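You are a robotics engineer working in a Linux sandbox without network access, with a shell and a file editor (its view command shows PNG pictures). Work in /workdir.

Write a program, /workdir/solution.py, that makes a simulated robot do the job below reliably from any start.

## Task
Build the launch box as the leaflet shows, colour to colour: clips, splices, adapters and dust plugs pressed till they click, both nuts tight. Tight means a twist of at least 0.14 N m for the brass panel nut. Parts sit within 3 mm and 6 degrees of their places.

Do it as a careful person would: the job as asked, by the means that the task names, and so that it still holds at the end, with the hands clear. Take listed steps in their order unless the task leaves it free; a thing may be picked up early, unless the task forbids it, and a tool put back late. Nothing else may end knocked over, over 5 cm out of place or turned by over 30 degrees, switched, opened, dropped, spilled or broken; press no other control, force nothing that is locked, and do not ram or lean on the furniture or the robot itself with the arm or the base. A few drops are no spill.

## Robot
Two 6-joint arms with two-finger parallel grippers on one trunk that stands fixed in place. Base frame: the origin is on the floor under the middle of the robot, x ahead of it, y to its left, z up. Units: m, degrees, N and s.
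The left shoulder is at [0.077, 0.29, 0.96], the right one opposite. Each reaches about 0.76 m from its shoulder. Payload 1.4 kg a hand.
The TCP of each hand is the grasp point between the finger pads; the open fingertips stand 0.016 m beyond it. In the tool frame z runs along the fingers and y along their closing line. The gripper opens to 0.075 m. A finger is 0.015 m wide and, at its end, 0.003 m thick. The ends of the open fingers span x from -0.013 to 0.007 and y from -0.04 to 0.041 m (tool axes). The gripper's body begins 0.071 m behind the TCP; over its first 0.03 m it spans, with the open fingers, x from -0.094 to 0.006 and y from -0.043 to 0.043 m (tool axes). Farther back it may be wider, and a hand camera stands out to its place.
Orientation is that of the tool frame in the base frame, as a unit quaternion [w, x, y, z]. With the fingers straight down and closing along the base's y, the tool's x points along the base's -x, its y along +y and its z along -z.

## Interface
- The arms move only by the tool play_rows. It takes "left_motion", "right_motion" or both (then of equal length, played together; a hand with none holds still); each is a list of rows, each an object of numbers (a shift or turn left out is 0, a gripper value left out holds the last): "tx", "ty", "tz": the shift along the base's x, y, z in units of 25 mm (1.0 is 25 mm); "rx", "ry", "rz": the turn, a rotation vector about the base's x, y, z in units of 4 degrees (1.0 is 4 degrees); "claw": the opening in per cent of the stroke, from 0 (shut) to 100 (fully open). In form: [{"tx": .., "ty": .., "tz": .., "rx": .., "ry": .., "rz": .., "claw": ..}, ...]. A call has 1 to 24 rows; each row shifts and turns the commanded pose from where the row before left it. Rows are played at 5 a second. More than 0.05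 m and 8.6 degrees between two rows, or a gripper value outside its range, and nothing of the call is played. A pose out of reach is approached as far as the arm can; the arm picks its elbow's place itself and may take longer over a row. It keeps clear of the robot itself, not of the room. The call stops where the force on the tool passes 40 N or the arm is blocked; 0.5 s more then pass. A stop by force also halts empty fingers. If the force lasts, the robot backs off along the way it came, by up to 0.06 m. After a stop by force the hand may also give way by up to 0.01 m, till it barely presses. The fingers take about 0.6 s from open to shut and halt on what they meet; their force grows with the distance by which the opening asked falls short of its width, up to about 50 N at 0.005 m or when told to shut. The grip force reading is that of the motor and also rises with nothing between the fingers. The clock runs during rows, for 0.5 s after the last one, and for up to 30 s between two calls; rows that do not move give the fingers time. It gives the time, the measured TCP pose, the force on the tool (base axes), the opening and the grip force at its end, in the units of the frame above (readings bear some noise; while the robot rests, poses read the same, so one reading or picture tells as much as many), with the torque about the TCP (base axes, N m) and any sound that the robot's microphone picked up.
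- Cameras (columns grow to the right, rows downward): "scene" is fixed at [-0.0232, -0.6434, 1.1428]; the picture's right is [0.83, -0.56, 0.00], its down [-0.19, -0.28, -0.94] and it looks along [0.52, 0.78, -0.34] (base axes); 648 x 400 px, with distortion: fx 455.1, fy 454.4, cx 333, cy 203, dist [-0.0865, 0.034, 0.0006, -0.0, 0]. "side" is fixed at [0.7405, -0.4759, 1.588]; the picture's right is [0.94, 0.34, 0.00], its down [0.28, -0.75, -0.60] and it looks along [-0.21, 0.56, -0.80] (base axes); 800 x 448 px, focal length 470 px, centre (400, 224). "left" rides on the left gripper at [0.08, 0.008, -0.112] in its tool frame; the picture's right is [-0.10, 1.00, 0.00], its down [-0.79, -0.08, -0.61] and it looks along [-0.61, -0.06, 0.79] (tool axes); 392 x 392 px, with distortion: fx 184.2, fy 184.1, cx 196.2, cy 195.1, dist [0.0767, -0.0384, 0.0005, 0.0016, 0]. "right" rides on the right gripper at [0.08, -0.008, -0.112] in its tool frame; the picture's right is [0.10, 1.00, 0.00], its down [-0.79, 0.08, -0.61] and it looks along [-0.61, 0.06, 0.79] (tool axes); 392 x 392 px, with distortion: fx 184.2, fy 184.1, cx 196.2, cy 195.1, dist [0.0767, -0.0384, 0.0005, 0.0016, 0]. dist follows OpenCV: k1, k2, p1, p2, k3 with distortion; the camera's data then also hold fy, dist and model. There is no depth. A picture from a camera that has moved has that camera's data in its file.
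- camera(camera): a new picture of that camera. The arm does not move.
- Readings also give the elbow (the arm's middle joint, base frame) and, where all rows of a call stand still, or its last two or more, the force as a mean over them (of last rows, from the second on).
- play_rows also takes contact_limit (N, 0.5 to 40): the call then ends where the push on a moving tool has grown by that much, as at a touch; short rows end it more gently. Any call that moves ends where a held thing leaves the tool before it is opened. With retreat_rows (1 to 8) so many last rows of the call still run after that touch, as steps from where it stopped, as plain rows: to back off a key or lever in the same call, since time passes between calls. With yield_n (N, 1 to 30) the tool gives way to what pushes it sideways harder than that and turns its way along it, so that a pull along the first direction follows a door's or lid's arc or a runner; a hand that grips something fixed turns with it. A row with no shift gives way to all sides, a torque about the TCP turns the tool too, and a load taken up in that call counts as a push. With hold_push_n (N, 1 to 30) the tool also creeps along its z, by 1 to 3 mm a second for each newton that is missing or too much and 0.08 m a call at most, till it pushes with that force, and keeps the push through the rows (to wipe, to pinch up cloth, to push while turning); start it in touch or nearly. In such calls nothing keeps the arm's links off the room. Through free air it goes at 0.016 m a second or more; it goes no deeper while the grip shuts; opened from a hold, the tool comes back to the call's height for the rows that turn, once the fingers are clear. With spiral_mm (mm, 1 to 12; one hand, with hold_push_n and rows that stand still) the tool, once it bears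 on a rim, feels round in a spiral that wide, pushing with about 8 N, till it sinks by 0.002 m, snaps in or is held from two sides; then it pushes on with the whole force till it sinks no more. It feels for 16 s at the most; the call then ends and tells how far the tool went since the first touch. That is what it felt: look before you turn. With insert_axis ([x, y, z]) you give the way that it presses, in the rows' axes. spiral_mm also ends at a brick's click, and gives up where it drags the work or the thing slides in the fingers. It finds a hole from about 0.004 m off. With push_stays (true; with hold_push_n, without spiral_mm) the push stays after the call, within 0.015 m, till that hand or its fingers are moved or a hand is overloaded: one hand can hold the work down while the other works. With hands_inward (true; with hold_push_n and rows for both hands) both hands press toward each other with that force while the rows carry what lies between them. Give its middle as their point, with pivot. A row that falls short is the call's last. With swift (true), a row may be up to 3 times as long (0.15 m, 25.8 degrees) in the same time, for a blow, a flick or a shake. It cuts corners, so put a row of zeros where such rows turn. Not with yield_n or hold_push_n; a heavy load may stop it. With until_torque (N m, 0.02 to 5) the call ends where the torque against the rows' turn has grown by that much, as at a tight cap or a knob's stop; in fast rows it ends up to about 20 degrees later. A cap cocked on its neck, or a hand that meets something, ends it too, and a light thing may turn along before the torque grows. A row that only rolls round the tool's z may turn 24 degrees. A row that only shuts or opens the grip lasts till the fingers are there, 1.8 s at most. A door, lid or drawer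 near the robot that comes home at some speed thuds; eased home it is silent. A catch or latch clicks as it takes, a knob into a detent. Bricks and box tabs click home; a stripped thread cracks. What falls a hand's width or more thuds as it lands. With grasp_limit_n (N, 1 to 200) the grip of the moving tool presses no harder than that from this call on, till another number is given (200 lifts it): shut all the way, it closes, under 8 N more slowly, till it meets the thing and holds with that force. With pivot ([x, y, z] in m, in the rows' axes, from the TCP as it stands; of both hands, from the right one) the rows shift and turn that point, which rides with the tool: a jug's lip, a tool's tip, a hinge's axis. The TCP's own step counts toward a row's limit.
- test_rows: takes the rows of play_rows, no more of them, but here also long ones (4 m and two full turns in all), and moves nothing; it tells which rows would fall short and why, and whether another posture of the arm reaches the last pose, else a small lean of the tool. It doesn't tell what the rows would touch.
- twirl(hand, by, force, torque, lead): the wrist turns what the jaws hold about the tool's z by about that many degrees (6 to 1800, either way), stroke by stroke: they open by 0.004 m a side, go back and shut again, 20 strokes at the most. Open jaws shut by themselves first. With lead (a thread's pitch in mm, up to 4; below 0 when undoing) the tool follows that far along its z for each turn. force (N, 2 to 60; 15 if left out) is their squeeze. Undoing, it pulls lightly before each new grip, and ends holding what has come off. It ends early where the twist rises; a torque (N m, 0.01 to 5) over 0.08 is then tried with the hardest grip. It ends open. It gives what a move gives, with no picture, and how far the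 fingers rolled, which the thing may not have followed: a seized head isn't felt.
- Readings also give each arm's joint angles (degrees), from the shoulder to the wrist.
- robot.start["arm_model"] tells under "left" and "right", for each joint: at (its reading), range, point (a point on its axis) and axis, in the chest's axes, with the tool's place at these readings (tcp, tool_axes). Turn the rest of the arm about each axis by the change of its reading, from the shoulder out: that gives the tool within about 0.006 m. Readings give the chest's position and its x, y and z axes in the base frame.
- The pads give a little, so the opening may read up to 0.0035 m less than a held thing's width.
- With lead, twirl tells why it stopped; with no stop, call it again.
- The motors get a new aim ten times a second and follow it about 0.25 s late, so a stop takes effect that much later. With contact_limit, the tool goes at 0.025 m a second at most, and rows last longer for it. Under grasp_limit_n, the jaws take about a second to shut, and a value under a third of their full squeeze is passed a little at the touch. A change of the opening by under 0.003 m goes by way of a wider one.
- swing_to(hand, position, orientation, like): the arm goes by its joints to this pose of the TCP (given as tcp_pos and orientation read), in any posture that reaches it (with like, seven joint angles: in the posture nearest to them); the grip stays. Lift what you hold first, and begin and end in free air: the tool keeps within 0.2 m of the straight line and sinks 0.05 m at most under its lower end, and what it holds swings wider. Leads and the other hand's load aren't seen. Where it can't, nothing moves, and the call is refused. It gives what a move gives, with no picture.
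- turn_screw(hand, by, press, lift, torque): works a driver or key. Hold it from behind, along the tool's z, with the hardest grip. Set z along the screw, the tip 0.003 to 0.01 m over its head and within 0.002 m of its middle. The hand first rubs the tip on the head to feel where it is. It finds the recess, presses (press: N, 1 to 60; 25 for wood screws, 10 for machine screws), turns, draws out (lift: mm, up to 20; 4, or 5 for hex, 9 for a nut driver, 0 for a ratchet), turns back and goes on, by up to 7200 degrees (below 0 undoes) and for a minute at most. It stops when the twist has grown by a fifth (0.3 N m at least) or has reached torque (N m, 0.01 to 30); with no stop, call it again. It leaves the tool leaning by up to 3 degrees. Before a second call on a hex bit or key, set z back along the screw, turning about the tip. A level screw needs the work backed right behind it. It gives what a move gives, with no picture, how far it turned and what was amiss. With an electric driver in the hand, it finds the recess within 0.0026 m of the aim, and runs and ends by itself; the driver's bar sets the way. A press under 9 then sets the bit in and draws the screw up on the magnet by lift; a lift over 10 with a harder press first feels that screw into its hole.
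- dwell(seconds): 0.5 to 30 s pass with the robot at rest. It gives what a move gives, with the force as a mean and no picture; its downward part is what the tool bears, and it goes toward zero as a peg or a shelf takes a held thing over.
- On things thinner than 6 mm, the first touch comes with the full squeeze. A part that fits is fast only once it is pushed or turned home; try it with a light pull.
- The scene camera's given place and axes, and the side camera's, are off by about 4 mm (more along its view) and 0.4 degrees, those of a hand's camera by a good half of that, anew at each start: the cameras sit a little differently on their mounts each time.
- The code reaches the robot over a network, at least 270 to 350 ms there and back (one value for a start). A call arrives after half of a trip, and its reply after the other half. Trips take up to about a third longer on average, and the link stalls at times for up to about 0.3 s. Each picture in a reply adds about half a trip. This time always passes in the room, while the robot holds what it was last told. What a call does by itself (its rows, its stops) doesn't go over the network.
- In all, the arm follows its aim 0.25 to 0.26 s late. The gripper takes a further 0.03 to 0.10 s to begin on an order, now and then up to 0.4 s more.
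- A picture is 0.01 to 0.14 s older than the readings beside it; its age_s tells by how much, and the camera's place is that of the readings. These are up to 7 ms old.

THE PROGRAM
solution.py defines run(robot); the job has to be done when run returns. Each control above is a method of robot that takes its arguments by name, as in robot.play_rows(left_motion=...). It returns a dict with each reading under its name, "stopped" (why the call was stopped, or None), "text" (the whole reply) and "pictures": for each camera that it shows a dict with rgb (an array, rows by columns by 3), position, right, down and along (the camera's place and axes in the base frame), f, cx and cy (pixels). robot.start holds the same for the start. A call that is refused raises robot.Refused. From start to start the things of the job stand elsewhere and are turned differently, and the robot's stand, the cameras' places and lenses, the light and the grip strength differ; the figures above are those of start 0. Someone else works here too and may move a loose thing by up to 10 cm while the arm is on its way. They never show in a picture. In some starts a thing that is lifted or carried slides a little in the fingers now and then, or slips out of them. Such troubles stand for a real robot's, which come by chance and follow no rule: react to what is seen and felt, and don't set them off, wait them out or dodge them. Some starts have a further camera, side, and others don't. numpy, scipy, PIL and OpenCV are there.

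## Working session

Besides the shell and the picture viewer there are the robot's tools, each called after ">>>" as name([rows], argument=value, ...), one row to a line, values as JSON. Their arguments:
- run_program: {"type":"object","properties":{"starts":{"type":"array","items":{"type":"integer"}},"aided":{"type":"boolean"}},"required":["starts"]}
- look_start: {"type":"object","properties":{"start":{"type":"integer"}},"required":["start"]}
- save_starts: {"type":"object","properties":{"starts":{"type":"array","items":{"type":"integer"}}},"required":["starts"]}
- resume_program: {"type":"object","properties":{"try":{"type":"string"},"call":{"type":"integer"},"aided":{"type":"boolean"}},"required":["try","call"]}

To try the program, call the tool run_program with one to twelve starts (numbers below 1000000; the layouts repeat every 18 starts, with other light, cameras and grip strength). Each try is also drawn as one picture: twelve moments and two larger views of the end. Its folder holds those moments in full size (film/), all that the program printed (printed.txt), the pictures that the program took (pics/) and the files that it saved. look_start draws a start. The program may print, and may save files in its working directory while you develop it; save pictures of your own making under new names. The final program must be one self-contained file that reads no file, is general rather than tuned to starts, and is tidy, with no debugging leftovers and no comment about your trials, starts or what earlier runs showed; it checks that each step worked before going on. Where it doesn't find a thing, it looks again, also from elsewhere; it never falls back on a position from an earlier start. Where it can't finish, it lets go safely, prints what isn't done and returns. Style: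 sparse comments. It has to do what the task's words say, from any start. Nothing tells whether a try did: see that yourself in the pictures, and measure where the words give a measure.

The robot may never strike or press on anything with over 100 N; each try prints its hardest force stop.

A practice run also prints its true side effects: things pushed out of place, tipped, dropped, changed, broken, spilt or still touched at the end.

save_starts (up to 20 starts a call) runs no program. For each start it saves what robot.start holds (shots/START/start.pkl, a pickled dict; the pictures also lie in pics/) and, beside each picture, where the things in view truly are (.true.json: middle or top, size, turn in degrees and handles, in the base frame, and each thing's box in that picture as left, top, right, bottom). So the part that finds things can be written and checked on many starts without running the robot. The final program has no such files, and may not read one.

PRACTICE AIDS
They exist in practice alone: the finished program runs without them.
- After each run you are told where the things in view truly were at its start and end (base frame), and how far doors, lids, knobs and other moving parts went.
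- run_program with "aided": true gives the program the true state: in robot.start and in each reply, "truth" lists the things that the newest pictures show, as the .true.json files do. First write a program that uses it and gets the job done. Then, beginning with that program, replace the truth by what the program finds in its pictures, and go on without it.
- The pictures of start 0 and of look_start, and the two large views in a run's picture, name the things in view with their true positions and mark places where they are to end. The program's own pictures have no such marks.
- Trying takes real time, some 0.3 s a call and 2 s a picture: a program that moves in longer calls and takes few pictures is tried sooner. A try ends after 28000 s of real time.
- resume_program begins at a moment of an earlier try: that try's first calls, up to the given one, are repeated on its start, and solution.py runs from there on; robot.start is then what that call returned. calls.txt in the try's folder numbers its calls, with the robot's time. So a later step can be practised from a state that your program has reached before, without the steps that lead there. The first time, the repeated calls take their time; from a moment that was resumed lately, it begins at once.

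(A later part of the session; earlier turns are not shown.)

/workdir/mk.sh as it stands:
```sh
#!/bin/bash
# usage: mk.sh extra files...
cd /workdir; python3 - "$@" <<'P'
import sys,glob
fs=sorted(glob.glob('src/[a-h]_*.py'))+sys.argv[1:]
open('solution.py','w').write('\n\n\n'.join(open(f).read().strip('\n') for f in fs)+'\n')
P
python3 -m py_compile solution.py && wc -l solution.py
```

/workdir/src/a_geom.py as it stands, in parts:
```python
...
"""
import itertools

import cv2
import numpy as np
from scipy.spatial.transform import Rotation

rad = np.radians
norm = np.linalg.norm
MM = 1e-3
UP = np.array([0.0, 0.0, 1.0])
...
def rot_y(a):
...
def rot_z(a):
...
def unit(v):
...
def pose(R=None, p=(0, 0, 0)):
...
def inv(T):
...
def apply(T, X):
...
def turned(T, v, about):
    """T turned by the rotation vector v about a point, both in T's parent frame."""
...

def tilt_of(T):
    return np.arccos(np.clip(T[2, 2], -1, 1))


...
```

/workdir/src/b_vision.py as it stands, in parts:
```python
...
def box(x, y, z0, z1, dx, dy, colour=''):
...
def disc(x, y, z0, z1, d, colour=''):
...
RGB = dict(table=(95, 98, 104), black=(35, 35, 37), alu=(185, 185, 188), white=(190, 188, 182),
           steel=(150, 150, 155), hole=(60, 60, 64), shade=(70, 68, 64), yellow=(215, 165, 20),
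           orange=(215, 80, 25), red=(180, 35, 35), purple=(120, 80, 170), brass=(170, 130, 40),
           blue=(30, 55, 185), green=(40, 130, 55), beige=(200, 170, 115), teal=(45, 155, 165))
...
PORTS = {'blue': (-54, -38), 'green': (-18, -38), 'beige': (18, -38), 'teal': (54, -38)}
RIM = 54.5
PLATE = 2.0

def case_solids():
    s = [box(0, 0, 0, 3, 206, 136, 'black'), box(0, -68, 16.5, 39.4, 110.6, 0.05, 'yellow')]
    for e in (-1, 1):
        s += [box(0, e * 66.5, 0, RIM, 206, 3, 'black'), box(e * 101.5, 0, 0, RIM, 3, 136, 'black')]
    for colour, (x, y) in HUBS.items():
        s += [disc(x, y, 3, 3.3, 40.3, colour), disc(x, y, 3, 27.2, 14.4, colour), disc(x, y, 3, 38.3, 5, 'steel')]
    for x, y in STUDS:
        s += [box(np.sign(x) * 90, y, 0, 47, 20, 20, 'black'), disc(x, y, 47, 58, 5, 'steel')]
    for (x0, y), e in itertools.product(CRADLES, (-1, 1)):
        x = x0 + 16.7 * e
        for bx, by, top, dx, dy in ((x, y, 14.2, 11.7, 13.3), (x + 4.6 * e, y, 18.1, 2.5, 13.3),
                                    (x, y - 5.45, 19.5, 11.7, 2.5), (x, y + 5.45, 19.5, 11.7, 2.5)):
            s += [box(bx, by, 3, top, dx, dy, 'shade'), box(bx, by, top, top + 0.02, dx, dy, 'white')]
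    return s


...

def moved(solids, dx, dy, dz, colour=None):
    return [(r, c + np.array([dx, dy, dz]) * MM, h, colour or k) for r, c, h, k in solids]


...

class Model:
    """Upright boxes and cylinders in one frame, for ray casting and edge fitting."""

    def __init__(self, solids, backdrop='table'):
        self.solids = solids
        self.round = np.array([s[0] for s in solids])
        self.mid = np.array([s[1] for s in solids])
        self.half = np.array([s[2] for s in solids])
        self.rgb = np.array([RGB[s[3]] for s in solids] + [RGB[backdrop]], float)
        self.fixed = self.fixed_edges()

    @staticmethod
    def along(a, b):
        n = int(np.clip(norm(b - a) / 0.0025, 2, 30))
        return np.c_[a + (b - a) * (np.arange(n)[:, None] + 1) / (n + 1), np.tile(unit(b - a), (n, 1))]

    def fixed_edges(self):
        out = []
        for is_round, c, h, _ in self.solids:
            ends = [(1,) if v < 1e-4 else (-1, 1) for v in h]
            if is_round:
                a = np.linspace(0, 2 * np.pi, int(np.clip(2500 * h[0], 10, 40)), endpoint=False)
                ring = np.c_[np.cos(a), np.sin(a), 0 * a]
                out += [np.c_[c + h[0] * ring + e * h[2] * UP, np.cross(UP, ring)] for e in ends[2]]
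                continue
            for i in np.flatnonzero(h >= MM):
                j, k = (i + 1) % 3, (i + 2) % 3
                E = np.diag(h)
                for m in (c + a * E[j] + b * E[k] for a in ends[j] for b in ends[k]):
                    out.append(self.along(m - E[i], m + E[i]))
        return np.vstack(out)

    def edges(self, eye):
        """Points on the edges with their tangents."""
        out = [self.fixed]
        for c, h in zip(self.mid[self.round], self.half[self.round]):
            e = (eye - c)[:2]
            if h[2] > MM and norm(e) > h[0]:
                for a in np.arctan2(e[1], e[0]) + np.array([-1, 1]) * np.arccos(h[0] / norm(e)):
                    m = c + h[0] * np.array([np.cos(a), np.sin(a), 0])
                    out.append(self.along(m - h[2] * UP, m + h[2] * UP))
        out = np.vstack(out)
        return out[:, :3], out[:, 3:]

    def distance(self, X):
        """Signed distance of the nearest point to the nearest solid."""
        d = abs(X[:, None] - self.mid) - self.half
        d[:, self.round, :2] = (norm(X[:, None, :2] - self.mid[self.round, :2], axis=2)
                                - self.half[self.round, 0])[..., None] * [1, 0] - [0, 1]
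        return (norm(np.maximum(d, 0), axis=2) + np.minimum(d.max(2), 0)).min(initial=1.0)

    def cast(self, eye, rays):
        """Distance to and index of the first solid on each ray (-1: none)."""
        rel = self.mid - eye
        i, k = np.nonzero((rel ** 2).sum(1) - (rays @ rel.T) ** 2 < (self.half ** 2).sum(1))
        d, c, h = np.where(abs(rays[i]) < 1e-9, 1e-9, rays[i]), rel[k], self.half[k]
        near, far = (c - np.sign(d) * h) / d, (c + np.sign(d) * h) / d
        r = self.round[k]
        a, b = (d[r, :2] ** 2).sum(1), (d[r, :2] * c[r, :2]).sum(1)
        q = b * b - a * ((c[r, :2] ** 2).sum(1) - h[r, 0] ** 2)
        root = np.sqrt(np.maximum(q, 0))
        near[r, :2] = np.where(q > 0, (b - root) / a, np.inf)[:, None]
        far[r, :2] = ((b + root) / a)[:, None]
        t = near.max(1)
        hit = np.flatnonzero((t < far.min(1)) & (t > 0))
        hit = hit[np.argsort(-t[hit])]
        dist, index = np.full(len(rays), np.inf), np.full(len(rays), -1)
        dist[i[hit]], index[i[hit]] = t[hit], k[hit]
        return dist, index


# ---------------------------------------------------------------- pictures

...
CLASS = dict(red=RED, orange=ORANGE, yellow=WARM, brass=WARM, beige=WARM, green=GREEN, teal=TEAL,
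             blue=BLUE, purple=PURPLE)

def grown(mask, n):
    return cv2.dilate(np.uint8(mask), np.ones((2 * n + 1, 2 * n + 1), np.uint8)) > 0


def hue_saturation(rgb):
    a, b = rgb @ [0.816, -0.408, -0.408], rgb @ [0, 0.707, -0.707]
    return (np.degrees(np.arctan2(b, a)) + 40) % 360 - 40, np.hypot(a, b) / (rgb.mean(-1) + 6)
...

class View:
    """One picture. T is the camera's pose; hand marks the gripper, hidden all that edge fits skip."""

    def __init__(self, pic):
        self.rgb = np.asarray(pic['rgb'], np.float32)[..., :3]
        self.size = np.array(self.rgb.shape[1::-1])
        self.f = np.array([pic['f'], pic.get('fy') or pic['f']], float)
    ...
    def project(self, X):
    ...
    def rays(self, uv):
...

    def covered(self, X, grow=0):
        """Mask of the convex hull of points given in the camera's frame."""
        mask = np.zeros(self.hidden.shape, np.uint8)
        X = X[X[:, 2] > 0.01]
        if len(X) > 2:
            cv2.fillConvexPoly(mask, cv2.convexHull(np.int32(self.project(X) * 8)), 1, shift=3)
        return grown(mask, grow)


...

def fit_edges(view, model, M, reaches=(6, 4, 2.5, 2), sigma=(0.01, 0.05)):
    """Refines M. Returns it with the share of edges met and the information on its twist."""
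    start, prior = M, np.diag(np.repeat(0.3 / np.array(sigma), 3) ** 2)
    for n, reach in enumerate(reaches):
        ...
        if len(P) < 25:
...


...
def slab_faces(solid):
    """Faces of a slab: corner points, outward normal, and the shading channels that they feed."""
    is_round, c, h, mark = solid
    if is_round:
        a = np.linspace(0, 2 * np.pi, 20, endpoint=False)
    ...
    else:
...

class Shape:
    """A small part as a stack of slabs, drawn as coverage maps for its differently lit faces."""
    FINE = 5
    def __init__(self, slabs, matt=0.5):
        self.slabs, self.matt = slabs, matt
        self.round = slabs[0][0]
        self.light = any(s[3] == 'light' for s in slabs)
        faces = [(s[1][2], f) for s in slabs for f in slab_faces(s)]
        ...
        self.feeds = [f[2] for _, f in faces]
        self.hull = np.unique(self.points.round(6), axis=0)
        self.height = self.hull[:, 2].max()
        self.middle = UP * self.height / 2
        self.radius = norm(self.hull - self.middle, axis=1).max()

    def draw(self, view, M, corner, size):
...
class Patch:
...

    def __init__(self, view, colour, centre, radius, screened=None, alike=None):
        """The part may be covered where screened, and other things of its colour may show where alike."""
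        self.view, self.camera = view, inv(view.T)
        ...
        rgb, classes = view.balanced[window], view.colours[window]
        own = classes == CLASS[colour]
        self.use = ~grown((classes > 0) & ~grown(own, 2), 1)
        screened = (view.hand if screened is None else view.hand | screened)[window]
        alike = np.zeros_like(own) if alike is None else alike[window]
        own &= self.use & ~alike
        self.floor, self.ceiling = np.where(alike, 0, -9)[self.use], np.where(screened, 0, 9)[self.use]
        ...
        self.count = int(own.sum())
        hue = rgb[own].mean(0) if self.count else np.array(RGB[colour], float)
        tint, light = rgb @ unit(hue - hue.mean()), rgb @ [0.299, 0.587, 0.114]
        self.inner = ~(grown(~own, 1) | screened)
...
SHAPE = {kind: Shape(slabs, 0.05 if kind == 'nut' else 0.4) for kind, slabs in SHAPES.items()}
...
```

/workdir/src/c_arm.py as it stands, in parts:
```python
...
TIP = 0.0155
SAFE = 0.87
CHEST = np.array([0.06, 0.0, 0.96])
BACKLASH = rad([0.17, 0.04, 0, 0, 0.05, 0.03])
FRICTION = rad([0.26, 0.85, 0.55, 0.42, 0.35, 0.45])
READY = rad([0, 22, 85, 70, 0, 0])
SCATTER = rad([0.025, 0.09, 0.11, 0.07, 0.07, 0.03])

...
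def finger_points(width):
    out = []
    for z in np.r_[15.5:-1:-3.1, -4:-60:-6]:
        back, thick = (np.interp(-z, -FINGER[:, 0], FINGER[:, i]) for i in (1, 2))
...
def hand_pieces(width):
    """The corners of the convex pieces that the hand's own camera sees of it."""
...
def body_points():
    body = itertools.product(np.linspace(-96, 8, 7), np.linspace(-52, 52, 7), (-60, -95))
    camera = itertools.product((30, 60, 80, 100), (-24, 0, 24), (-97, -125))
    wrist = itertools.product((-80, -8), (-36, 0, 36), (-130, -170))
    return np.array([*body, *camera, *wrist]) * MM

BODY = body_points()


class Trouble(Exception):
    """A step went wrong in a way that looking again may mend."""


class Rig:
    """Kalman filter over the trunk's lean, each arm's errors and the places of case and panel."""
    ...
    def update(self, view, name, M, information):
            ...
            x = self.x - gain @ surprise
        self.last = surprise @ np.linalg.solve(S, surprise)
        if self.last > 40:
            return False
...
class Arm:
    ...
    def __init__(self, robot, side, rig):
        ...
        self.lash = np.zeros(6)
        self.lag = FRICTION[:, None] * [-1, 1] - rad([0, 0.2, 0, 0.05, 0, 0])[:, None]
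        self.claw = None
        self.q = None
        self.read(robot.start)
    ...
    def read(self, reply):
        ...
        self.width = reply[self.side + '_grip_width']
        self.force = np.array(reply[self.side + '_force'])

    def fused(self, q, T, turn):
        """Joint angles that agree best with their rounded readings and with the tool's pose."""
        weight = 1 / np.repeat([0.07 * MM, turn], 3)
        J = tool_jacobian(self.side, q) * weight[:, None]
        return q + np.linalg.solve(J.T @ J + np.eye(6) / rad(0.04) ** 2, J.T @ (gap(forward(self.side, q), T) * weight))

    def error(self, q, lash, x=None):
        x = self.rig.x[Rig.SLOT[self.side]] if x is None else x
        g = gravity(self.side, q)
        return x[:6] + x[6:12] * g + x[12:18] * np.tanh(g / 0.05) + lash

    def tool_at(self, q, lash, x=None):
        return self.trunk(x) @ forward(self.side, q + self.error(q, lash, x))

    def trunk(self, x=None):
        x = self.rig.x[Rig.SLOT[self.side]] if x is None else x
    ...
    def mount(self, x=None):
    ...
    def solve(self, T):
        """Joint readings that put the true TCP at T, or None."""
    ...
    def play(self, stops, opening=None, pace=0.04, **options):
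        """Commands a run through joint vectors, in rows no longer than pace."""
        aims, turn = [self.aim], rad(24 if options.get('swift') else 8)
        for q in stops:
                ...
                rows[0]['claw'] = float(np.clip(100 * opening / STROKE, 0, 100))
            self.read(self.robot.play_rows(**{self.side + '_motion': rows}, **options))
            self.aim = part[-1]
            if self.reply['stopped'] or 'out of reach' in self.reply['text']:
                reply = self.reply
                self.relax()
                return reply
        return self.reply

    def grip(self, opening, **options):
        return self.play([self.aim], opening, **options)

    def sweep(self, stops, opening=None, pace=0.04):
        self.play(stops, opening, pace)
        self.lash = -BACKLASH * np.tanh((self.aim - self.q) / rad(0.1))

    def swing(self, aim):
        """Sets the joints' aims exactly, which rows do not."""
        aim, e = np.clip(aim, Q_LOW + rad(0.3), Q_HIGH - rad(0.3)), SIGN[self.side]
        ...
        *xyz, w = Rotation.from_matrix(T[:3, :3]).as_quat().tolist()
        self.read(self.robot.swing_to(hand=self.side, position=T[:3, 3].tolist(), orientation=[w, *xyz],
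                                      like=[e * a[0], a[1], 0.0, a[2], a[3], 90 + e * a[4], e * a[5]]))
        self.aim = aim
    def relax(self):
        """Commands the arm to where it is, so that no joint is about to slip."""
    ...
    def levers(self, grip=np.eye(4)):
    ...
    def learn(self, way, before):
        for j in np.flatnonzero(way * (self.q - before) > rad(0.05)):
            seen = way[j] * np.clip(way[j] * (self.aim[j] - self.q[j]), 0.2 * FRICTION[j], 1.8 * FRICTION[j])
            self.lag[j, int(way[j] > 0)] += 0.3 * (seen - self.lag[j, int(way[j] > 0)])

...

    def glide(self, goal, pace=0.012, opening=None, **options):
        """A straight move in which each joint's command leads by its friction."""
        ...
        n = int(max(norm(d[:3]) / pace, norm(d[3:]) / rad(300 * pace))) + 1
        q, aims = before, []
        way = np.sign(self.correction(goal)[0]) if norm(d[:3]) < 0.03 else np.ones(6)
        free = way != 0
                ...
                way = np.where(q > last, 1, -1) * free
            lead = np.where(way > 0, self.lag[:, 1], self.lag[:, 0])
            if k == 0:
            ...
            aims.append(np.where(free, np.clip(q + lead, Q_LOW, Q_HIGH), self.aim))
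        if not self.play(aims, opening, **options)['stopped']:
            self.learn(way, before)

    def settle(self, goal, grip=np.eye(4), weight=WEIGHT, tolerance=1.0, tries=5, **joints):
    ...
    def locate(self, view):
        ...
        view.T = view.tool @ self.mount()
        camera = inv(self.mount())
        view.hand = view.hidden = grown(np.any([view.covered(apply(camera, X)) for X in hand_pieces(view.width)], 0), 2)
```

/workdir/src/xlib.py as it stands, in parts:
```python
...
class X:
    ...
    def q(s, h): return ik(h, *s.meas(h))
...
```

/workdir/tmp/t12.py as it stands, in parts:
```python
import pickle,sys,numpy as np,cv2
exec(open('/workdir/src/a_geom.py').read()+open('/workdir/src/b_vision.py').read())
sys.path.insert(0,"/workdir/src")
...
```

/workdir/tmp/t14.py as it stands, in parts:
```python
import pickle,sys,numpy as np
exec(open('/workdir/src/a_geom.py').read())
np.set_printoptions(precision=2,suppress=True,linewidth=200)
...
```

```bash
cd /workdir
python3 - <<'E'
import re
s=open('src/b_vision.py').read()
s=s.replace("""box(np.sign(x) * 90, y, 0, 47, 20, 20, 'black'), disc(x, y, 47, 58, 5, 'steel')]""","""box(np.sign(x) * 90, y, 0, LEDGE, 20, 20, 'black'), disc(x, y, LEDGE, STUD_TOP, 5, 'steel')]""")
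s=s.replace("RIM = 54.5\nPLATE = 2.0","RIM, LEDGE, STUD_TOP, PIN_TOP, PLATE = 54.5, 50.0, 58.0, 38.3, 2.0")
s=s.replace("disc(x, y, 3, 38.3, 5, 'steel')","disc(x, y, 3, PIN_TOP, 5, 'steel')")
s=s.replace("""def moved(solids, dx, dy, dz, colour=None):
    return [(r, c + np.array([dx, dy, dz]) * MM, h, colour or k) for r, c, h, k in solids]""","""def raised(solids, dz):
    return [(r, c + UP * dz * MM, h, k) for r, c, h, k in solids]


def rings(solid, n=20):
    \"\"\"The lower and the upper outline of a solid.\"\"\"
    is_round, c, h, _ = solid
    a = np.linspace(0, 2 * np.pi, n, endpoint=False)
    ring = np.c_[np.cos(a), np.sin(a), 0 * a] * 1.008 if is_round else [[1, -1, 0], [1, 1, 0], [-1, 1, 0], [-1, -1, 0]]
    return c + ring * h - h[2] * UP, c + ring * h + h[2] * UP""")
a=s.index("class Model:"); b=s.index("# ---------------------------------------------------------------- pictures")
s=s[:a]+'''class Solids:
    """Upright boxes and cylinders in one frame."""

    def __init__(self, solids):
        self.solids = solids
        self.round = np.array([s[0] for s in solids])
        self.mid = np.array([s[1] for s in solids])
        self.half = np.array([s[2] for s in solids])
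        X = np.vstack([np.vstack(rings(s)) for s in solids])
        self.hull = X[ConvexHull(X).vertices]
        self.size = np.ptp(self.hull, axis=0)
        self.middle = UP * self.hull[:, 2].max() / 2
        self.radius = norm(self.hull - self.middle, axis=1).max()

    def distances(self, X):
        """Signed distance of each point from the nearest solid."""
        d = abs(X[:, None] - self.mid) - self.half
        d[:, self.round, :2] = (norm(X[:, None, :2] - self.mid[self.round, :2], axis=2)
                                - self.half[self.round, 0])[..., None] * [1, 0] - [0, 1]
        return (norm(np.maximum(d, 0), axis=2) + np.minimum(d.max(2), 0)).min(1)

'''+s[s.index("    def cast(self, eye, rays):"):b].rstrip()+'''


class Model(Solids):
    """Case or panel, for edge fitting. The others give no edges but may hide some or lie behind them."""

    def __init__(self, solids, others=()):
        super().__init__([*solids, *others])
        self.own = solids
        self.rgb = np.array([RGB[s[3]] for s in self.solids] + [RGB['table']], float)
        self.paint = [s for s in solids if s[3] in CLASS]
        self.fixed = self.fixed_edges()

'''+s[s.index("    @staticmethod\n    def along"):s.index("    def distance(self, X):")].rstrip().replace("in self.solids:","in self.own:").replace("""        for c, h in zip(self.mid[self.round], self.half[self.round]):
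            e = (eye - c)[:2]
            if h[2] > MM""","""        for is_round, c, h, _ in self.own:
            e = (eye - c)[:2]
            if is_round and h[2] > MM""")+"\n\n\n"+s[b:]
s=s.replace("\n\n\n\n\ndef grown","\n\n\ndef grown").replace("\n\n\n\n\nSHAPE =","\n\n\nSHAPE =")
s=s.replace("""def fit_edges(view, model, M, reaches=(6, 4, 2.5, 2), sigma=(0.01, 0.05)):""","""def fit_edges(view, model, M, reaches, spread):""").replace("np.diag(np.repeat(0.3 / np.array(sigma), 3) ** 2)","np.diag((0.3 / np.array(spread)) ** 2)")
a=s.index("    is_round, c, h, mark = solid\n    if is_round:"); b=s.index("    out = []\n    for points, n in faces:")
s=s[:a]+'''    _, c, h, mark = solid
    low, high = rings(solid)
    faces = [(high, UP), (low, -UP)]
    if h[2] > 1e-4:
        faces += [(np.array([low[i - 1], low[i], high[i], high[i - 1]]), unit((low[i - 1] + high[i]) / 2 - c))
                  for i in range(len(low))]
'''+s[b:]
s=s.replace('''class Shape:
''','''class Shape(Solids):
''').replace('''        self.slabs, self.matt = slabs, matt
        self.round = slabs[0][0]
''','''        super().__init__(slabs)
        self.matt, self.lathed = matt, slabs[0][0]
''').replace('''        self.hull = np.unique(self.points.round(6), axis=0)
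        self.height = self.hull[:, 2].max()
        self.middle = UP * self.height / 2
        self.radius = norm(self.hull - self.middle, axis=1).max()
''','''
    def sides(self):
        """The orientations in which the part can lie on its side, with its top toward x."""
        out = []
        for axis in range(1 if self.lathed else 2):
            profile = (self.hull - self.middle)[:, [axis, 2]]
            corners = profile[ConvexHull(profile).vertices]
            for a, b in zip(corners, np.roll(corners, -1, axis=0)):
                along = unit(b - a)
                down = np.array([along[1], -along[0]])
                if down[0] > 0.8 and min(-a @ along, b @ along) > 0.14 * (a @ down):
                    out.append(rot_y(np.arctan2(down[0], -down[1])) @ rot_z(-axis * np.pi / 2))
        return out
''')
s=s.replace('''    def covered(self, X, grow=0):
        """Mask of the convex hull of points given in the camera's frame."""
        mask = np.zeros(self.hidden.shape, np.uint8)
        X = X[X[:, 2] > 0.01]
        if len(X) > 2:
            cv2.fillConvexPoly(mask, cv2.convexHull(np.int32(self.project(X) * 8)), 1, shift=3)
        return grown(mask, grow)
''','''    def covered(self, pieces, grow=0):
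        """Mask of the convex hulls of sets of points."""
        mask, camera = np.zeros(self.hidden.shape, np.uint8), inv(self.T)
        for X in pieces:
            X = apply(camera, X)
            X = X[X[:, 2] > 0.01]
            if len(X) > 2:
                cv2.fillConvexPoly(mask, cv2.convexHull(np.int32(self.project(X) * 8)), 1, shift=3)
        return grown(mask, grow)

    def blobs(self, hue, skip=False):
        """Patches of one colour class, largest first."""
        own = (self.colours == hue) & ~(self.hand | skip)
        count, labels = cv2.connectedComponents(np.uint8(grown(own, 1)))
        rows, columns = np.nonzero(own)
        label, out = labels[rows, columns], []
        for k in np.flatnonzero(np.bincount(label, minlength=count) >= 10):
            uv = np.c_[columns, rows][label == k]
            ray = self.rays(uv.mean(0))
            rgb = self.balanced[uv[:, 1], uv[:, 0]]
            out.append(Blob(hue, uv, self.T[:3, 3], self.T[:3, :3] @ ray, len(uv) * ray[2] ** 3 / self.f.prod(),
                            np.median(hue_saturation(rgb)[1]), (uv > 0).all() and (uv < self.size - 1).all()))
        return sorted(out, key=lambda b: -b.angle)
''')
s=s.replace('''class View:
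''','''class Blob(namedtuple('Blob', 'hue pixels eye ray angle saturation whole')):
    """A patch of colour; angle is the solid angle that it fills."""

    def at_height(self, z):
        return self.eye + self.ray * (z - self.eye[2]) / min(self.ray[2], -1e-3)

    def miss(self, X):
        return norm(np.cross(self.ray, X - self.eye))

    def area(self, X):
        return self.angle * norm(X - self.eye) ** 2


class View:
''')
s=s.replace("def __init__(self, view, colour, centre, radius, screened=None, alike=None):\n        \"\"\"The part may be covered where screened, and other things of its colour may show where alike.\"\"\"","def __init__(self, view, hue, centre, radius, screened, alike):\n        \"\"\"The part may be covered where screened, and other things of its colour may show where alike.\"\"\"")
s=s.replace("own = classes == CLASS[colour]","own = classes == hue").replace("""        screened = (view.hand if screened is None else view.hand | screened)[window]
        alike = np.zeros_like(own) if alike is None else alike[window]
""","""        screened, alike = screened[window], alike[window]
""").replace("""        hue = rgb[own].mean(0) if self.count else np.array(RGB[colour], float)
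        tint, light = rgb @ unit(hue - hue.mean()),""","""        mean = rgb[own].mean(0) if self.count else np.array(RGB[next(k for k in CLASS if CLASS[k] == hue)], float)
        tint, light = rgb @ unit(mean - mean.mean()),""")
open('src/b_vision.py','w').write(s)
s=open('src/a_geom.py').read()
s=s.replace("import itertools\n","import itertools\nfrom collections import namedtuple\n").replace("from scipy.spatial.transform","from scipy.spatial import ConvexHull\nfrom scipy.spatial.transform")
s=s.replace('''def tilt_of(T):''','''def bearing(v):
    return np.arctan2(v[1], v[0])


def tilt_of(T):''')
open('src/a_geom.py','w').write(s)

s=open('src/c_arm.py').read()
s=s.replace("SAFE = 0.87\n","").replace("SCATTER =","STIFFNESS = np.array([150, 150, 150, 13, 13, 11])\nSCATTER =")
s=s.replace("""    camera = itertools.product((30, 60, 80, 100), (-24, 0, 24), (-97, -125))
""","""    camera = [(x + 13 * np.cos(a), y, z + 13 * np.sin(a)) for x, z in ((80, -112), (45, -125))
              for y in (-22, 0, 22) for a in np.arange(8) * np.pi / 4]
""")
s=s.replace("""BODY = body_points()
""","""BODY = body_points()
FINGER_PAIR = finger_points(0.0)


def hand_points(width):
    side = np.repeat([1, -1], len(FINGER_PAIR) // 2)[:, None] * [0, width / 2, 0]
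    return np.r_[FINGER_PAIR + side, BODY]
""")
s=s.replace("""        self.lag = FRICTION[:, None] * [-1, 1] - rad([0, 0.2, 0, 0.05, 0, 0])[:, None]
        self.claw = None
""","""        self.stiction = FRICTION[:, None] * [-1, 1] - rad([0, 0.2, 0, 0.05, 0, 0])[:, None]
        self.load = None
        self.clicks = 0
""")
s=s.replace("""        self.force = np.array(reply[self.side + '_force'])
""","""        self.force = np.array(reply[self.side + '_force'])
        self.twist = reply[self.side + '_torque'][2]
        self.clicks += 'snap' in reply['text']

    def call(self, control, **arguments):
        try:
            self.read(getattr(self.robot, control)(**arguments))
        except self.robot.Refused as refusal:
            raise Trouble(f'{control} was refused: {refusal}')

    @property
    def lag(self):
        \"\"\"How far each joint's command must lead, backward and forward, to move it.\"\"\"
        if self.load is None or not self.load.weight:
            return self.stiction
        return self.stiction + (self.levers(self.load.grip)[2] * self.load.weight / STIFFNESS)[:, None]
""")
s=s.replace("self.read(self.robot.play_rows(**{self.side + '_motion': rows}, **options))","self.call('play_rows', **{self.side + '_motion': rows}, **options)")
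s=s.replace("""            if self.reply['stopped'] or 'out of reach' in self.reply['text']:
                reply = self.reply
                self.relax()
                return reply
        return self.reply
""","""            stop = self.reply['stopped'] or 'out of reach' in self.reply['text'] and 'out of reach'
            if stop:
                self.relax()
                if 'until_torque' in options:
                    return stop
                raise Trouble(f'the {self.side} arm stopped: {stop}')
""")
s=s.replace("""        return self.play([self.aim], opening, **options)

    def sweep(self, stops, opening=None, pace=0.04):
        self.play(stops, opening, pace)
""","""        self.play([self.aim], opening, **options)

    def push(self, force):
        self.call('play_rows', **{self.side + '_motion': [{}] * 10}, hold_push_n=force)

    def sweep(self, stops, opening=None, pace=0.04):
        self.play(stops, opening, pace, **({} if self.load else {'swift': True}))
""")
s=s.replace("rad(24 if options.get('swift') else 8)","rad(18 if options.get('swift') else 8)")
s=s.replace("""        self.read(self.robot.swing_to(hand=self.side, position=T[:3, 3].tolist(), orientation=[w, *xyz],
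                                      like=[e * a[0], a[1], 0.0, a[2], a[3], 90 + e * a[4], e * a[5]]))""","""        self.call('swing_to', hand=self.side, position=T[:3, 3].tolist(), orientation=[w, *xyz],
                  like=[e * a[0], a[1], 0.0, a[2], a[3], 90 + e * a[4], e * a[5]])""")
s=s.replace("""        for j in np.flatnonzero(way * (self.q - before) > rad(0.05)):
            seen = way[j] * np.clip(way[j] * (self.aim[j] - self.q[j]), 0.2 * FRICTION[j], 1.8 * FRICTION[j])
            self.lag[j, int(way[j] > 0)] += 0.3 * (seen - self.lag[j, int(way[j] > 0)])""","""        trail = self.aim - self.q - (self.lag - self.stiction)[:, 0]
        for j in np.flatnonzero(way * (self.q - before) > rad(0.05)):
            seen = way[j] * np.clip(way[j] * trail[j], 0.2 * FRICTION[j], 1.8 * FRICTION[j])
            self.stiction[j, int(way[j] > 0)] += 0.3 * (seen - self.stiction[j, int(way[j] > 0)])""")
s=s.replace("""        if not self.play(aims, opening, **options)['stopped']:
            self.learn(way, before)
""","""        self.play(aims, opening)
        if free_air:
            self.learn(way, before)

    def roll(self, start, angle, about, **options):
        \"\"\"Turns the tool from the pose start about an upright axis; returns why it stopped early.\"\"\"
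        steps = np.linspace(0, angle, int(abs(angle) / rad(14 if options.get('swift') else 6)) + 2)
        path = [self.solve(turned(start, UP * a, about)) for a in steps]
        if any(q is None for q in path):
            raise Trouble('no room to turn the wrist')
        path = np.array(path) + (self.q - path[0]) * np.linspace(1, 0, len(path))[:, None] ** 4
        way = np.tanh(np.gradient(path, axis=0) / rad(0.05))
        return self.play(path + self.lag.mean(1) + way * (0.4 * np.ptp(self.lag, axis=1) + BACKLASH), **options)
""").replace("def glide(self, goal, pace=0.012, opening=None, **options):","def glide(self, goal, pace=0.012, opening=None, free_air=True):")
s=s.replace("        q, aims = before, []\n","        q, aims, lag = before, [], self.lag\n").replace("lead = np.where(way > 0, self.lag[:, 1], self.lag[:, 0])","lead = np.where(way > 0, lag[:, 1], lag[:, 0])")
s=s.replace("""        camera = inv(self.mount())
        view.hand = view.hidden = grown(np.any([view.covered(apply(camera, X)) for X in hand_pieces(view.width)], 0), 2)""","""        view.fingers = view.covered([apply(view.tool, X) for X in hand_pieces(view.width + 1.5 * MM)])
        view.hand = view.hidden = grown(view.fingers, 3)""")
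s=s.replace("        self.last = surprise @ np.linalg.solve(S, surprise)\n        if self.last > 40:","        if surprise @ np.linalg.solve(S, surprise) > 40:")
open('src/c_arm.py','w').write(s)
E
mkdir -p old; mv src/kin.py src/vis0.py src/xlib.py old/ 2>/dev/null; ./mk.sh; python3 -c "
from solution import *
for k,s in SHAPE.items(): print(k,s.radius.round(4),[np.round(np.degrees(tilt_of(pose(R)))) for R in s.sides()],[R[:,2].round(2) for R in s.sides()])
"; python3 - <<'E'
import pickle
r=pickle.load(open('/workdir/shots/15/start.pkl','rb')); print([k for k in r]); print(r['text'][:300] if 'text' in r else None)
E
```

```text
978 solution.py
spool 0.0311 [np.float64(90.0)] [array([1., 0., 0.])]
clip 0.0133 [np.float64(90.0)] [array([1., 0., 0.])]
splice 0.0194 [np.float64(90.0)] [array([1., 0., 0.])]
nut 0.0131 [np.float64(68.0), np.float64(90.0)] [array([0.93, 0.  , 0.38]), array([1., 0., 0.])]
adapter 0.0154 [np.float64(68.0), np.float64(110.0)] [array([0.93, 0.  , 0.37]), array([ 0.94,  0.  , -0.34])]
plug 0.012 [np.float64(95.0), np.float64(103.0)] [array([ 1.  ,  0.  , -0.08]), array([ 0.97,  0.  , -0.23])]
['stopped', 'text', 'time', 'left_tcp_pos', 'left_orientation', 'left_force', 'left_torque', 'left_grip_width', 'left_grip_force', 'left_joint angles', 'left_elbow', 'right_tcp_pos', 'right_orientation', 'right_force', 'right_torque', 'right_grip_width', 'right_grip_force', 'right_joint angles', 'right_elbow', 'chest position', 'chest axes', 'pictures', 'arm_model']
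time: 0.0
left_tcp_pos: [0.2156, 0.5071, 1.0127]
left_orientation: [0.0, -0.002, 1.0, 0.006]
left_force: [-1.0, -0.7, -0.3]
left_torque: [0.03, 0.0, -0.01]
left_grip_width: 0.0749
left_grip_force: 0.0
left_joint angles: [-45.7, 3.3, 0.0, 93.8, 82.4, 90.5, -45.5]
left_elbow: [0.0838, 0.3251, 1.224]
r
```

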